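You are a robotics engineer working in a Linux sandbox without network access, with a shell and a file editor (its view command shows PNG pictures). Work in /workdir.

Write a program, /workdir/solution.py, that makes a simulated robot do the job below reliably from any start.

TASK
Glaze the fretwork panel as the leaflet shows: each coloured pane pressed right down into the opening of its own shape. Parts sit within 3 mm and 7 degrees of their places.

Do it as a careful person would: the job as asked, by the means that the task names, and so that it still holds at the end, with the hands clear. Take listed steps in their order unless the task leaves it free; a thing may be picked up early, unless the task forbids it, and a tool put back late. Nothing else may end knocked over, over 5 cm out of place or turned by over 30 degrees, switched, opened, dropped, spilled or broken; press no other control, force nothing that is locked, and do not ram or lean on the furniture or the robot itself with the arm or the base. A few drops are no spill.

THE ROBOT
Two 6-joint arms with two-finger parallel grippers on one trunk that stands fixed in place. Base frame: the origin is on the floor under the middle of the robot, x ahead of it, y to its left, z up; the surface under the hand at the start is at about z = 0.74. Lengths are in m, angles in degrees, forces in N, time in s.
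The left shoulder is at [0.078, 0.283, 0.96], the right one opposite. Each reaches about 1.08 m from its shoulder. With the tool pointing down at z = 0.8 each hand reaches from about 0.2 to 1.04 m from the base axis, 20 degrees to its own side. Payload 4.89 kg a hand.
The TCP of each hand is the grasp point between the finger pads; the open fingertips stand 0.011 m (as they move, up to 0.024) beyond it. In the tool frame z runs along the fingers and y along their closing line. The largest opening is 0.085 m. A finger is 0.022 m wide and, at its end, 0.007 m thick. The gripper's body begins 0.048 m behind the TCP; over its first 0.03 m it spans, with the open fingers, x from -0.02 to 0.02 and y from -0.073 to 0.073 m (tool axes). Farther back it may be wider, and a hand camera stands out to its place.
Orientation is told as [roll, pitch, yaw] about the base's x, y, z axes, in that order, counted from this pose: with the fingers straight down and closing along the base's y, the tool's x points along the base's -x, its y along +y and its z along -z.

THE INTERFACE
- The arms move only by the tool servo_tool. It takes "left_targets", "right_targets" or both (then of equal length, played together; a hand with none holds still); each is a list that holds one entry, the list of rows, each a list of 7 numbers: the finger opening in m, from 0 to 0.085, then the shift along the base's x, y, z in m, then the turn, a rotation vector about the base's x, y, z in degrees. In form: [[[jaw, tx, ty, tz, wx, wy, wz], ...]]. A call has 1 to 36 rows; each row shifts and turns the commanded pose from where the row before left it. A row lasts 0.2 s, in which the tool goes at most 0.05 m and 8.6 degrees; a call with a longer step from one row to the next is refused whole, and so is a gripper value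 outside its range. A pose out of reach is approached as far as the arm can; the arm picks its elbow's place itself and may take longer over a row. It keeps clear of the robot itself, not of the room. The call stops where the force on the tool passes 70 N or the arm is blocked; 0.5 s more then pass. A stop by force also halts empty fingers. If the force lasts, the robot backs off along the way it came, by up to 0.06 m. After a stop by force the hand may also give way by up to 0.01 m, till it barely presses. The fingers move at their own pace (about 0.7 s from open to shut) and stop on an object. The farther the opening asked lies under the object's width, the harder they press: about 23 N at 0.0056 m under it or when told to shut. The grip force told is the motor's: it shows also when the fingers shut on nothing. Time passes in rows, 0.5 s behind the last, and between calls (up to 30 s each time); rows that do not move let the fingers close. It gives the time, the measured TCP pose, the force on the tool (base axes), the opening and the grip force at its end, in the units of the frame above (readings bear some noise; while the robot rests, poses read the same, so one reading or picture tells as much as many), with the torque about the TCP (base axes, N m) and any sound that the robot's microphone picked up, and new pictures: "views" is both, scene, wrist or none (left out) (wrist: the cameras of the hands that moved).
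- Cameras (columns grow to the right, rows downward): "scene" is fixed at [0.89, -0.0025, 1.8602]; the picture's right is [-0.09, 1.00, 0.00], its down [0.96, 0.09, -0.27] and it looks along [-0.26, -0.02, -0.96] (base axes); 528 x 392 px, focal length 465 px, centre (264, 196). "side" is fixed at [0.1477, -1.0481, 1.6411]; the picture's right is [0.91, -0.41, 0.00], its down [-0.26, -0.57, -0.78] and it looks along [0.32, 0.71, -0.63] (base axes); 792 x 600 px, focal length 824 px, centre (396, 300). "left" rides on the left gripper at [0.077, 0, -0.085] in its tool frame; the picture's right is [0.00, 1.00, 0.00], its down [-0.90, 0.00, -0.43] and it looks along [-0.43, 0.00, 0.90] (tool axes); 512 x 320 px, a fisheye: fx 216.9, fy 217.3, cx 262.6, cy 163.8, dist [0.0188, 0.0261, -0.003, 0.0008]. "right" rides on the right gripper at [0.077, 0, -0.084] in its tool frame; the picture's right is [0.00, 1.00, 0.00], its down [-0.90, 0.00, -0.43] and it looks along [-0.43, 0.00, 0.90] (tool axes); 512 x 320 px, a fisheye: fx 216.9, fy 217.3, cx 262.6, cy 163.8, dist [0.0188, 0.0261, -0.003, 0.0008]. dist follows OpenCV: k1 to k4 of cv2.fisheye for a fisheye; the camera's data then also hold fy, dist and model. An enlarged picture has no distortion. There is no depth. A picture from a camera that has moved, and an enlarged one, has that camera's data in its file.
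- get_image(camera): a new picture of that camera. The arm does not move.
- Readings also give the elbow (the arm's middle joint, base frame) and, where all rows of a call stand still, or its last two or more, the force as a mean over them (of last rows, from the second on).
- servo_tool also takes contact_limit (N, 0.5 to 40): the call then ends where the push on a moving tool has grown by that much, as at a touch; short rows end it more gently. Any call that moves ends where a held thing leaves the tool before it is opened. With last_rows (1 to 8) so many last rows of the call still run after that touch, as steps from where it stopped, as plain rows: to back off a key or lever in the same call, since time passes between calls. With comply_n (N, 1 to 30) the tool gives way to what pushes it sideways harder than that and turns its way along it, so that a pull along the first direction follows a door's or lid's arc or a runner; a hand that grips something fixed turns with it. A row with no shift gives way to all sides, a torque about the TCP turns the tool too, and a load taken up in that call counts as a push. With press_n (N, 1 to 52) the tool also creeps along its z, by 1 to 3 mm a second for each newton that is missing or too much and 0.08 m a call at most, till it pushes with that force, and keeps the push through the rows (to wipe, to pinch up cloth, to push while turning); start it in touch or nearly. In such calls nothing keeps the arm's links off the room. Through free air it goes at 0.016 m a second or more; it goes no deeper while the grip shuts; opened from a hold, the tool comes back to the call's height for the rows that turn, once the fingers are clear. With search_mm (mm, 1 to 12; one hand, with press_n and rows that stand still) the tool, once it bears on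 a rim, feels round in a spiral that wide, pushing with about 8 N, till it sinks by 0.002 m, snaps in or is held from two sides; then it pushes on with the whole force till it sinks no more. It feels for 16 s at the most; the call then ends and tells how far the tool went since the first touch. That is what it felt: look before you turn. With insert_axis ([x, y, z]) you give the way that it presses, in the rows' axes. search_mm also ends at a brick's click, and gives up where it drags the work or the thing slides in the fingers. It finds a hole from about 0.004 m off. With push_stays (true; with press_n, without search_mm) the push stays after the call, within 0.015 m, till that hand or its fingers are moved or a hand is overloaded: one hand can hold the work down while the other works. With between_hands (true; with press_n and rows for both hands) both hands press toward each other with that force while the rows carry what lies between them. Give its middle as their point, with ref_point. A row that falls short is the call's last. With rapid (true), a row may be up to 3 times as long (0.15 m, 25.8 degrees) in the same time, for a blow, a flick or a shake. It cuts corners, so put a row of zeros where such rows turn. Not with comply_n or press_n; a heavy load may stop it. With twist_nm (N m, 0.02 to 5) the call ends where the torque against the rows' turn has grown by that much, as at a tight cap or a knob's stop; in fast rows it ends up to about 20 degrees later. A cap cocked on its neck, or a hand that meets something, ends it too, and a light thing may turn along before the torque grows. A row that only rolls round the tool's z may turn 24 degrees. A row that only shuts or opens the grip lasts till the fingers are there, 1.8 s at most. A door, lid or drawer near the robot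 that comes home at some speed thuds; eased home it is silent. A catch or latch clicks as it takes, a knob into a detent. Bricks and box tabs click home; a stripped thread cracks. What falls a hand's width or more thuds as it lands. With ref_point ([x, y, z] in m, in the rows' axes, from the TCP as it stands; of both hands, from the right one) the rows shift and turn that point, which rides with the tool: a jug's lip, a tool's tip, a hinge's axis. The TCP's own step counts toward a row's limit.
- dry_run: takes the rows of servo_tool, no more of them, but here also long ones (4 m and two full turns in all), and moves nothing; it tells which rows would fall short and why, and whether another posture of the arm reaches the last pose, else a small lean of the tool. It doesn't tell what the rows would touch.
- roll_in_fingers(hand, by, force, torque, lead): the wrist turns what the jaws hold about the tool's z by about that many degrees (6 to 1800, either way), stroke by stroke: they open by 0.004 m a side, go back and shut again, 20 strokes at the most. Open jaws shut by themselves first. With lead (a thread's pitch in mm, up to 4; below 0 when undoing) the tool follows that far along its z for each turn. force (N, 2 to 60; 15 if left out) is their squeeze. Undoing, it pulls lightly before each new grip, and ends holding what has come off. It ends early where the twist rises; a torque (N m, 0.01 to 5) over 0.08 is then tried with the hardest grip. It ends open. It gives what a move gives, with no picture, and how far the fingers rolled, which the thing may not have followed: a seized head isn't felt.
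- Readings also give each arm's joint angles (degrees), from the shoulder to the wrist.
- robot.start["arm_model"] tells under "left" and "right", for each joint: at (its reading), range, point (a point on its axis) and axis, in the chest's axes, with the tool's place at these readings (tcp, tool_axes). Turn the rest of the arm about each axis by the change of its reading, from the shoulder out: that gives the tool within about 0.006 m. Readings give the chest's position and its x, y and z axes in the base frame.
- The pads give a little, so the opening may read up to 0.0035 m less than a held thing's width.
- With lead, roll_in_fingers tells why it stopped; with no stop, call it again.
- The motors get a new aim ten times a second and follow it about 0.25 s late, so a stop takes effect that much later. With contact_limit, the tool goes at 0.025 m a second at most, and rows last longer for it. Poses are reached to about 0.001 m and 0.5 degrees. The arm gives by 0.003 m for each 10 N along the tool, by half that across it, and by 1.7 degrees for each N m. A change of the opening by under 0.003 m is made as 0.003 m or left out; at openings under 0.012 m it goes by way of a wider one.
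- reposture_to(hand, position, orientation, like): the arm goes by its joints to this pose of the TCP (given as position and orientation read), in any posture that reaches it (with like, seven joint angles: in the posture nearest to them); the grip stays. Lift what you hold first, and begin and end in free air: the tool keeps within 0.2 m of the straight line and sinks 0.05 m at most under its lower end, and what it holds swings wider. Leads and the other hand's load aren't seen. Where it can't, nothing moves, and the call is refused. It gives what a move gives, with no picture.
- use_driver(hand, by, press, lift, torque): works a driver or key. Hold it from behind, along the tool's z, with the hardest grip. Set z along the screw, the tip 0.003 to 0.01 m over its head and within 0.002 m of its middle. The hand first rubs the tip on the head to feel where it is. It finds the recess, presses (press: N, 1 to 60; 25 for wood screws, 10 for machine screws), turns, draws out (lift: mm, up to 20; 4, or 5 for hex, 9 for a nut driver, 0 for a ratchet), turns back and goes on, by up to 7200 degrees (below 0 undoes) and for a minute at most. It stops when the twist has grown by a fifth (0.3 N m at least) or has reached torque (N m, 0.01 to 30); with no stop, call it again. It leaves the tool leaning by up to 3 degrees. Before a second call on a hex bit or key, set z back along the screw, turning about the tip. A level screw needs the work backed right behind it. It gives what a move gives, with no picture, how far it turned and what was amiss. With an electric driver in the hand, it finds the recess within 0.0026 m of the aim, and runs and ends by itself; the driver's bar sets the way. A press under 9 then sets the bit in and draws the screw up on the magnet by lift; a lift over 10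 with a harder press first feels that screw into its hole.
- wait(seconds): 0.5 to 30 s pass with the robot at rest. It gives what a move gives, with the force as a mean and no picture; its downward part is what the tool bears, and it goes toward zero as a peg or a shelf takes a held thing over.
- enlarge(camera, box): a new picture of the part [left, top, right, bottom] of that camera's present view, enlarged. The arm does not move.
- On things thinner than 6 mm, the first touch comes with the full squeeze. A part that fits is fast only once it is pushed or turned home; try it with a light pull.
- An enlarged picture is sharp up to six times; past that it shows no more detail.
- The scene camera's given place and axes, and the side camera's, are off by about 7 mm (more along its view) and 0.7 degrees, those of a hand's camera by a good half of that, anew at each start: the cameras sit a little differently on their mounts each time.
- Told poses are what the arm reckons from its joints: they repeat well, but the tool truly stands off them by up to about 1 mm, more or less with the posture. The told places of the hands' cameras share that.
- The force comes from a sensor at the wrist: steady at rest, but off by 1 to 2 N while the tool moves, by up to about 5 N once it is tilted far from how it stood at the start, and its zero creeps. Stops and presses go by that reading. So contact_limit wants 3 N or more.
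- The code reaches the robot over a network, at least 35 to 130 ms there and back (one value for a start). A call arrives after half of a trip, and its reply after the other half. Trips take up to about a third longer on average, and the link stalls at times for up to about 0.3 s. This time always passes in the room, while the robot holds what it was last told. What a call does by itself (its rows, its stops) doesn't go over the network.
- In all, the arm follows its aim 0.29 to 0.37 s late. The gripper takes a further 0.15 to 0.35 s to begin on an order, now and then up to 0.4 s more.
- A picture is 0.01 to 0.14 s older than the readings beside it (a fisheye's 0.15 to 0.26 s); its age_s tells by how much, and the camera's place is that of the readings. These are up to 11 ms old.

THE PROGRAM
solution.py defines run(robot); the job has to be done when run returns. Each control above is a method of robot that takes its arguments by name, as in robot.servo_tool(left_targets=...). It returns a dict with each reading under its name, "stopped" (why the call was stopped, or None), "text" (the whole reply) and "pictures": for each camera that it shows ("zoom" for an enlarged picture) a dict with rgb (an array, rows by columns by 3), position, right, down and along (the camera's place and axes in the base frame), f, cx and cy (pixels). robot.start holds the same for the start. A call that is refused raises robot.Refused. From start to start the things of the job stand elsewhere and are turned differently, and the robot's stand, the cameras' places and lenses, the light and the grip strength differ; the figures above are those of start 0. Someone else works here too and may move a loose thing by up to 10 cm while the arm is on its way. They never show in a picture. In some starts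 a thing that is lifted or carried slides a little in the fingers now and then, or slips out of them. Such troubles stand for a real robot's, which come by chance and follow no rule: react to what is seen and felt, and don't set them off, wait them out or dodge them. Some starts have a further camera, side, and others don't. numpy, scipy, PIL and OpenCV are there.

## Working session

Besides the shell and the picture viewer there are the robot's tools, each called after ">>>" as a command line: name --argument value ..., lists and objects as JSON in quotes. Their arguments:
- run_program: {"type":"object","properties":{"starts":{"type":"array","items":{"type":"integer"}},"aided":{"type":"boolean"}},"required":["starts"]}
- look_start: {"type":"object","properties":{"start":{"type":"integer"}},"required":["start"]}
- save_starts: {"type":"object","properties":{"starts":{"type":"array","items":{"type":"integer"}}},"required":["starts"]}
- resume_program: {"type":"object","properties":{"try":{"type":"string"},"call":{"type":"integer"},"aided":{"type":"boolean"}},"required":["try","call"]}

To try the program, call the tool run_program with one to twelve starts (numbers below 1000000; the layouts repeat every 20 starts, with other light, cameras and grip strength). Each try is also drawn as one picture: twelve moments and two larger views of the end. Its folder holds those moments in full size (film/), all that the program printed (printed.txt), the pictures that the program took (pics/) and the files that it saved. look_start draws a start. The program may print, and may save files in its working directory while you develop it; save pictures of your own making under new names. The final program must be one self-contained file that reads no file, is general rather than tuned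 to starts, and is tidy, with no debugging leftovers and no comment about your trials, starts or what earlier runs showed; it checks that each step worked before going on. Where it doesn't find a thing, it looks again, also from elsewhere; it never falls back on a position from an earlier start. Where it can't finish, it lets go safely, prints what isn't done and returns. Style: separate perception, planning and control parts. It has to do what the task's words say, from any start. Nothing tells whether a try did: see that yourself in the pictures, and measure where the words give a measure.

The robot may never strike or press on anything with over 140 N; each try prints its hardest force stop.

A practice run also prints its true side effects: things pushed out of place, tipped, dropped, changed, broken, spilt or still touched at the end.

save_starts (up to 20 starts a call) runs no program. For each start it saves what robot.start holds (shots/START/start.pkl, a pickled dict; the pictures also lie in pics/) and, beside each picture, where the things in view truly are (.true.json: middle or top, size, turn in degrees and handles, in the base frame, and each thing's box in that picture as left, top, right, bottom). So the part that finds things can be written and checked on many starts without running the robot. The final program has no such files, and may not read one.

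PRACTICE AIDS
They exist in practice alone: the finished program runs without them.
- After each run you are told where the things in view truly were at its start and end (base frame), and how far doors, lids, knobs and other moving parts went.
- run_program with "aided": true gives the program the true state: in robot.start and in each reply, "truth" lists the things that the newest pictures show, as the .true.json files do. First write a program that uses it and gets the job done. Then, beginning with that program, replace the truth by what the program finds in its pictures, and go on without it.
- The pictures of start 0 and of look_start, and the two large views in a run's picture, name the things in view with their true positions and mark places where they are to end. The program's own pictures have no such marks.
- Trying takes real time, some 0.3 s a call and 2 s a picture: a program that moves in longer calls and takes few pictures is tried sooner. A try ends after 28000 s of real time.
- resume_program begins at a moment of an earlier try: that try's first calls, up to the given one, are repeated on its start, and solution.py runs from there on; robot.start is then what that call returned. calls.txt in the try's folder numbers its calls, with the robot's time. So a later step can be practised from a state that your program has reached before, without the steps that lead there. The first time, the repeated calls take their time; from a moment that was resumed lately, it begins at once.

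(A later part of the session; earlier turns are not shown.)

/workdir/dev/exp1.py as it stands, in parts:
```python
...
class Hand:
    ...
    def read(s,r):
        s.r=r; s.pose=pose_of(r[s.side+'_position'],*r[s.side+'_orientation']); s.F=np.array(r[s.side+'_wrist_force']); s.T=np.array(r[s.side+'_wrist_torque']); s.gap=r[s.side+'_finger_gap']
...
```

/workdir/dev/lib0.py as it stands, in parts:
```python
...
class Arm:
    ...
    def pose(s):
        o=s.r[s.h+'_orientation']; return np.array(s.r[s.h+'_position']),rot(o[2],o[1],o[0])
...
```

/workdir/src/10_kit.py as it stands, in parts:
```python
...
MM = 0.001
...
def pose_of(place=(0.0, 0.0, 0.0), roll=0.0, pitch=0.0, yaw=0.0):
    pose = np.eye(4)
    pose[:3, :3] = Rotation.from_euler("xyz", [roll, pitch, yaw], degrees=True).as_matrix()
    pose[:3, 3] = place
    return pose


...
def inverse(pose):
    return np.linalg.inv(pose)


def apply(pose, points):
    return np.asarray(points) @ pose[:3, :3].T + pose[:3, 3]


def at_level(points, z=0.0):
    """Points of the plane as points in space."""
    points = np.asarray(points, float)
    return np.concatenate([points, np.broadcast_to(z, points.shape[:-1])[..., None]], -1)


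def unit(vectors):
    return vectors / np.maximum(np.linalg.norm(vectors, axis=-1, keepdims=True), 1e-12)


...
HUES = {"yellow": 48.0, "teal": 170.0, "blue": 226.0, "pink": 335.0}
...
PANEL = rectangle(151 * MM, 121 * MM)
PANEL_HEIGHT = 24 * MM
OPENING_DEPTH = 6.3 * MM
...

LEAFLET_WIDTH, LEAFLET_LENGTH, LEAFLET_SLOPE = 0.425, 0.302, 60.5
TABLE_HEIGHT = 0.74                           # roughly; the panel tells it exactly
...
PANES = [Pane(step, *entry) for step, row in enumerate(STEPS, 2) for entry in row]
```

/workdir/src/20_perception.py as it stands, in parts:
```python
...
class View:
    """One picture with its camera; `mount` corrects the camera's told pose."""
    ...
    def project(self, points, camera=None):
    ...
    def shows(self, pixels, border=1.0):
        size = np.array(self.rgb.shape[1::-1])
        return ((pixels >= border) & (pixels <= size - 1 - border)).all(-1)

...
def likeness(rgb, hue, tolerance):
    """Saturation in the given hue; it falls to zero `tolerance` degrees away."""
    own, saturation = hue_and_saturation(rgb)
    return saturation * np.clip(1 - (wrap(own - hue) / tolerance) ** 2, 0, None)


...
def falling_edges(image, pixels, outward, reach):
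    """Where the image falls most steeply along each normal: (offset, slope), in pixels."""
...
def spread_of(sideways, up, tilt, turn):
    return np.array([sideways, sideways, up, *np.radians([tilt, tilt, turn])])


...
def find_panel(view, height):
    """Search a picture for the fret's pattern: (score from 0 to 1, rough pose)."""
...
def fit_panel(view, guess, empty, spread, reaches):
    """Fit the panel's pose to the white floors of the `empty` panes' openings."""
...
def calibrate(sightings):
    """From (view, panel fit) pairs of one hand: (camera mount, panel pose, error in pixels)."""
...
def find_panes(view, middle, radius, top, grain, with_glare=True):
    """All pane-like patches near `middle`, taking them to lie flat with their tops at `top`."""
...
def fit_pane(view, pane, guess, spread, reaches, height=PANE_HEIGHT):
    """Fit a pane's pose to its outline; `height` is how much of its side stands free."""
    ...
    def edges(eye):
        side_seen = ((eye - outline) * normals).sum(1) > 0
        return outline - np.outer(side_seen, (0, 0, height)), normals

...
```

View /workdir/dev/m.png

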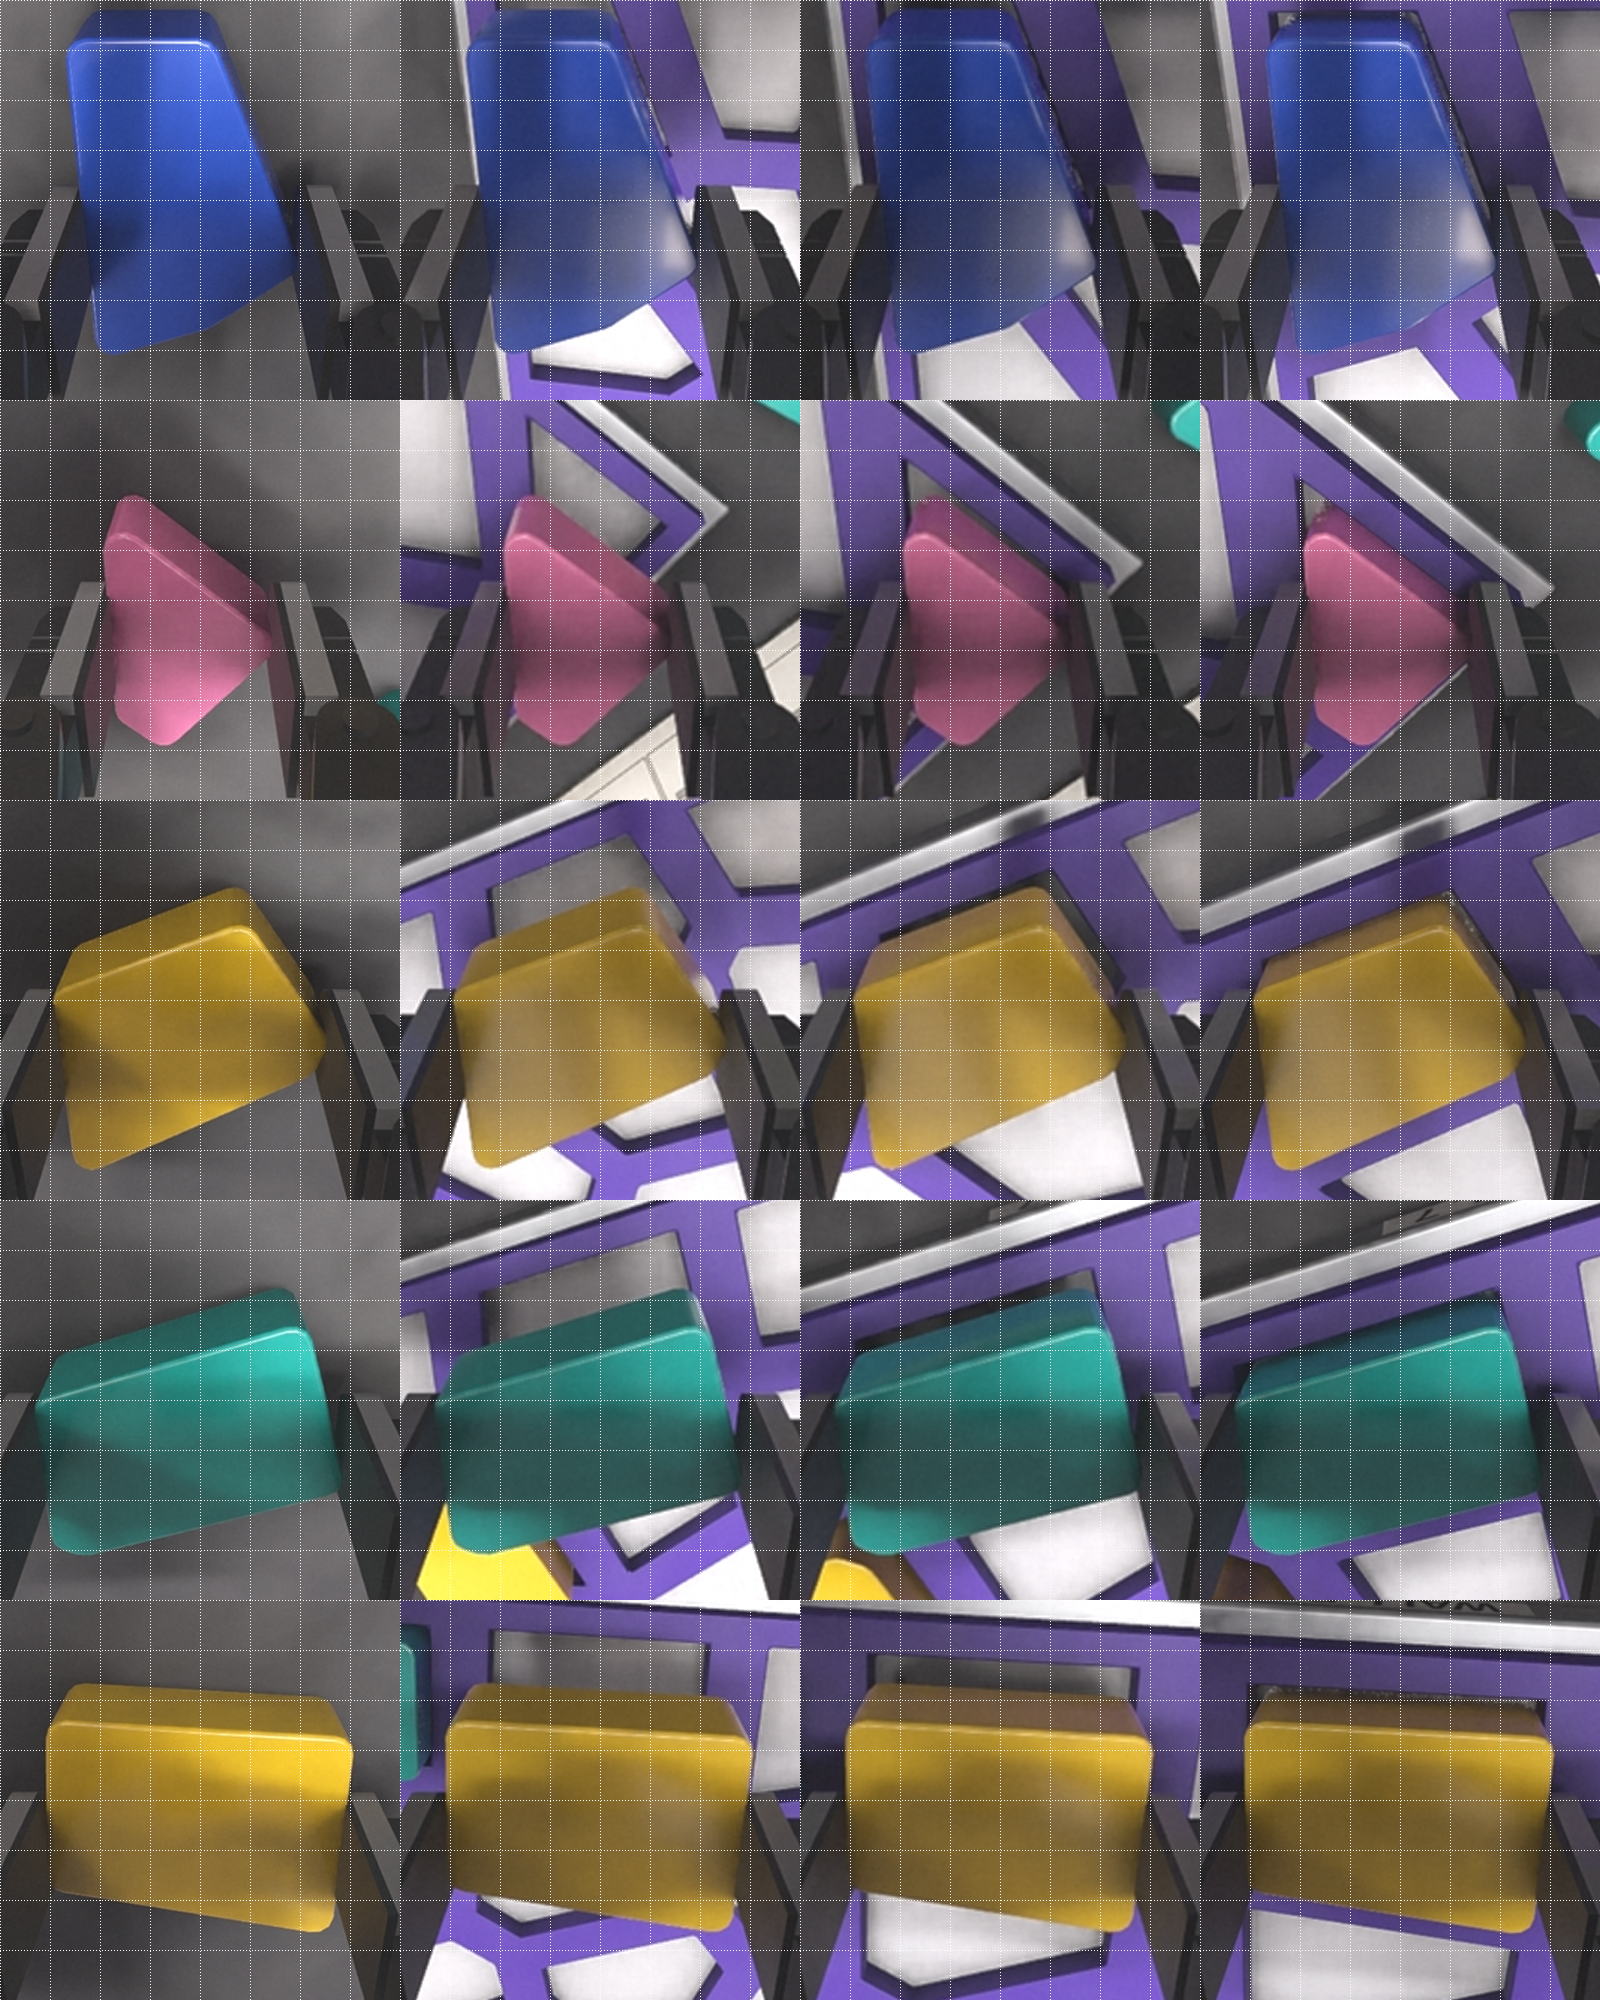

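```bash
cd /workdir; cat > dev/t.py <<'E'
import sys,pickle,json,time,glob
exec(open('src/10_kit.py').read()+open('src/20_perception.py').read())
np.set_printoptions(precision=2,suppress=True)
R='runs/007_start8/'
S=[]
for k in range(4):
    v=View(pickle.load(open(R+f'c{k}.pkl','rb'))); _,g=find_panel(v,0.764); S.append((v,fit_panel(v,g,PANES,spread_of(.01,.01,2,3),(6*MM,3*MM,1.5*MM,1*MM))))
m,P,e=calibrate(S); print(m[:3,3]*1000,Rotation.from_matrix(m[:3,:3]).as_rotvec(degrees=True))
for k in (0,1,2,4,5):
    for n in ('pre','shut','over','low','in'):
        q=pickle.load(open(R+f'{n}{k}.pkl','rb')); v=View(q); c=inverse(q['tool'])@v.told
        print(k,n,c[:3,3]*1000,Rotation.from_matrix(c[:3,:3]).as_euler('zyx',degrees=True),round(q['f']),q['cx'],q['cy'])
E
python dev/t.py
```

```text
[2.2 3.3 1.4] [-0.08 -0.4  -0.  ]
0 pre [-76.16  -0.23  84.7 ] [-89.92  25.61 179.89] 727 287.0 284.9
0 shut [-76.11  -0.4   84.47] [-89.94  25.6  179.92] 478 282.2 197.8
0 over [-77.36   0.14  84.57] [ -89.9    25.36 -179.96] 328 278.3 294.1
0 low [-77.88   0.34  84.67] [ -89.86   25.38 -179.96] 293 272.5 263.7
0 in [-77.6    0.46  84.81] [ -89.93   25.33 -179.94] 370 272.6 227.1
1 pre [-78.09  -0.53  84.74] [-89.95  25.4  179.98] 574 270.7 277.5
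1 shut [-77.57  -0.43  84.5 ] [-89.87  25.32 179.94] 411 268.4 211.6
1 over [-76.74  -1.02  84.4 ] [-89.93  25.48 179.85] 260 259.8 310.3
1 low [-76.73  -0.92  84.3 ] [-89.93  25.48 179.89] 242 265.7 290.2
1 in [-76.86  -0.79  84.6 ] [-89.87  25.49 179.79] 334 272.4 231.3
2 pre [-77.57  -0.78  84.6 ] [-89.91  25.43 179.85] 618 291.9 270.3
2 shut [-77.32  -0.61  84.46] [-89.92  25.36 179.9 ] 432 305.1 195.0
2 over [-77.82   0.25  84.53] [-89.89  25.41 179.96] 282 305.1 311.1
2 low [-77.95   0.31  84.63] [-89.89  25.38 179.96] 269 302.6 279.0
2 in [-78.04   0.24  84.33] [-89.95  25.38 179.99] 346 301.8 224.7
4 pre [-77.17  -0.97  84.54] [-89.98  25.37 179.82] 636 289.3 269.0
4 shut [-77.32  -1.13  84.33] [-89.91  25.42 179.89] 441 301.4 192.0
4 over [-76.71  -1.14  84.27] [-89.96  25.47 179.83] 295 307.8 305.6
4 low [-76.99  -0.91  84.47] [-89.96  25.48 179.83] 280 314.6 272.2
4 in [-76.96  -0.78  84.57] [-89.89  25.42 179.88] 352 314.6 220.7
5 pre [-77.58  -0.53  84.43] [-89.87  25.36 179.84] 721 238.9 281.2
5 shut [-77.54  -0.96  84.47] [-89.86  25.37 179.88] 470 238.9 196.8
5 over [-77.28  -0.89  84.47] [-89.93  25.4  179.87] 329 241.2 293.5
5 low [-77.08  -0.78  84.67] [-89.92  25.41 179.87] 291 240.7 268.0
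5 in [-77.66  -0.62  84.43] [-89.89  25.45 179.84] 363 245.9 220.1
```

```bash
cd /workdir; cat > dev/t.py <<'E'
import sys,pickle,json,time,glob
exec(open('src/10_kit.py').read()+open('src/20_perception.py').read())
np.set_printoptions(precision=2,suppress=True)
R='runs/007_start8/'
S=[]
for k in range(4):
    v=View(pickle.load(open(R+f'c{k}.pkl','rb'))); _,g=find_panel(v,0.764); S.append((v,fit_panel(v,g,PANES,spread_of(.01,.01,2,3),(6*MM,3*MM,1.5*MM,1*MM))))
m,P,e=calibrate(S); print(P[:3,3])
obs=[]
files=[R+f'{n}{k}.pkl' for k in (0,1,2,4,5) for n in ('pre','shut')]+sorted(glob.glob('runs/004_start8/p?_*0.pkl'))
for f in files:
    q=pickle.load(open(f,'rb')); v=View(q,m)
    bs=[b for b in find_panes(v,q['tool'][0] if isinstance(q['tool'],tuple) else q['tool'][:3,3],0.1,0.760,0.5*MM) if b.misfit<0.005]
    if not bs: print('none',f); continue
    b=bs[0]; ft=fit_pane(v,b.pane,b.pose,spread_of(.005,.00001,.001,5),(4*MM,2*MM,1*MM))
    p=b.pane; outline,normals=at_level(p.outline),at_level(p.normals)
    image=likeness(v.rgb,HUES[p.colour],28 if p.colour=='blue' else 45)
    eye=apply(inverse(ft.pose),v.place); seen=((eye-outline)*normals).sum(1)>0
    pts=outline-np.outer(seen,(0,0,0.02)); px=v.project(apply(ft.pose,pts))
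    al=v.project(apply(ft.pose,pts+MM*np.cross((0,0,1),normals)))-px; ac=v.project(apply(ft.pose,pts+MM*normals))-px
    out=unit(al[:,::-1]*(1,-1)); out*=np.sign((out*ac).sum(1))[:,None]
    off,sl=falling_edges(image,px,out,8); ok=(sl>0.03)&v.shows(px,4)
    obs.append((v,p,ft.pose,outline[ok],normals[ok],(px+off[:,None]*out)[ok],out[ok],np.median(np.linalg.norm(al,axis=1)),f))
def res(x,model):
    r=[]
    for i,(v,p,T,o,n,found,out,sc,f) in enumerate(obs):
        T=T@pose_of((x[5+3*i]*MM,x[6+3*i]*MM,x[0]*MM),yaw=x[7+3*i])
        eye=apply(inverse(T),v.place); seen=((eye-o)*n).sum(1)>0
        pts=o+x[1]*MM*n-np.outer(seen,(0,0,0.02-x[2]*MM))-np.outer(~seen,(0,0,x[3]*MM))
        r.append(((v.project(apply(T,pts))-found)*out).sum(1)/sc)
    return np.concatenate(r+[np.array([x[0]*model,x[4]])])
for model in (100,):
    s=least_squares(res,np.zeros(5+3*len(obs)),args=(model,),loss='cauchy',f_scale=0.15); print('dz,grow,foot rise,top drop',s.x[:4],np.median(np.abs(s.fun)))
print('before',np.median(np.abs(res(np.zeros(5+3*len(obs)),1))),len(obs))
E
python dev/t.py
```

```text
[0.61 0.06 0.76]
dz,grow,foot rise,top drop [ 0.    0.14 -0.11  1.27] 0.059247160942205605
before 0.1263292737859795 19
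```

```bash
cd /workdir; python - <<'E'
s=open('src/10_kit.py').read()
old=s[s.index("PANEL_HEIGHT = 24"):s.index("LEAFLET_WIDTH")]
new='''PANEL_HEIGHT = 23 * MM                        # the panel's frame is the middle of the fret's top
OPENING_DEPTH = 6.5 * MM
PANE_HEIGHT = 20 * MM
PANE_PLAY = 0.75 * MM
PANE_CORNER = 4 * MM
PANE_BEVEL = 1.2 * MM
SEATED_TOP = 13 * MM                          # a seated pane's top over the fret

'''
open('src/10_kit.py','w').write(s.replace(old,new))
s=open('src/20_perception.py').read()
s=s.replace("return outline - np.outer(side_seen, (0, 0, height)), normals","return at_level(pane.outline, -np.where(side_seen, height, PANE_BEVEL)), normals")
open('src/20_perception.py','w').write(s)
E
cat > dev/t.py <<'E'
import sys,pickle,json,time,glob
exec(open('src/10_kit.py').read()+open('src/20_perception.py').read())
np.set_printoptions(precision=2,suppress=True)
R='runs/007_start8/'
S=[]
for k in range(4):
    v=View(pickle.load(open(R+f'c{k}.pkl','rb'))); _,g=find_panel(v,0.764); S.append((v,fit_panel(v,g,PANES,spread_of(.01,.01,2,3),(6*MM,3*MM,1.5*MM,1*MM))))
m,P,e=calibrate(S); print(P[2,3]*1000)
ims=[]
for k in (0,1,2,4,5):
    q=pickle.load(open(R+f'shut{k}.pkl','rb')); v=View(q,m)
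    b=find_panes(v,q['tool'][:3,3],0.1,P[2,3]-0.003,0.5*MM)[0]
    f=fit_pane(v,b.pane,b.pose,spread_of(.005,.00001,.001,5),(4*MM,2*MM,1*MM)); Hc=inverse(v.camera)@f.pose
    for n in ('shut','over','low'):
        q=pickle.load(open(R+f'{n}{k}.pkl','rb')); v=View(q,m); g=v.camera@Hc
        t=time.time();f=fit_pane(v,b.pane,g,spread_of(.004,.004,6,3),(6*MM,3*MM,1.5*MM,1*MM))
        H=q['tool'][:3,:3]; d=H.T@(f.pose[:3,3]-g[:3,3]); w=H.T@Rotation.from_matrix(f.pose[:3,:3]@g[:3,:3].T).as_rotvec(degrees=True)
        print(k,n,round(f.share,2),d*1000,w,round(time.time()-t,2))
        im=np.ascontiguousarray(q['rgb']); 
        for p in v.project(apply(f.pose,f.points)): cv2.circle(im,tuple(np.int32(p*16)),10,(255,255,255),-1,shift=4)
        c=v.project(g[:3,3]).astype(int); ims.append(cv2.resize(cv2.getRectSubPix(im,(260,260),(float(c[0]),float(c[1]))),(390,390)))
cv2.imwrite('dev/m.png',np.hstack([np.vstack(ims[3*i:3*i+3]) for i in range(5)])[...,::-1])
E
python dev/t.py
```

```text
763.1653586168146
0 shut 0.84 [ 0.02 -0.11 -0.48] [ 0.44 -0.69  0.19] 0.05
0 over 0.86 [ 0.24  0.26 -0.4 ] [-0.95  0.37 -0.23] 0.04
0 low 0.85 [-0.06  0.21  0.12] [-0.62  0.62 -0.06] 0.04
1 shut 0.82 [-0.21 -0.12 -0.25] [ 0.68 -1.5   0.28] 0.04
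1 over 0.88 [ 0.63 -0.21 -1.24] [ 1.16 -2.11  0.3 ] 0.04
1 low 0.79 [ 0.21 -0.22 -0.84] [ 2.03 -2.15  0.66] 0.04
2 shut 0.93 [-0.01 -0.1  -0.49] [ 0.73 -1.19  0.07] 0.05
2 over 0.89 [ 0.96 -0.26 -1.45] [ 0.53 -0.15  0.  ] 0.05
2 low 0.94 [ 0.07 -0.03 -0.38] [0.64 0.61 0.4 ] 0.04
4 shut 0.93 [ 0.45 -0.   -1.11] [-0.3  -1.02 -0.37] 0.04
4 over 0.95 [ 1.48 -0.11 -1.54] [-0.62  1.99 -0.41] 0.04
4 low 0.94 [ 0.28 -0.14 -1.24] [-0.22 -1.18 -0.2 ] 0.04
5 shut 0.85 [ 0.27  0.01 -0.09] [-0.01  0.8  -0.05] 0.04
5 over 0.88 [ 0.96  0.01 -1.26] [0.11 1.25 0.14] 0.04
5 low 0.92 [ 0.55 -0.1  -0.59] [0.56 1.43 0.09] 0.04
```

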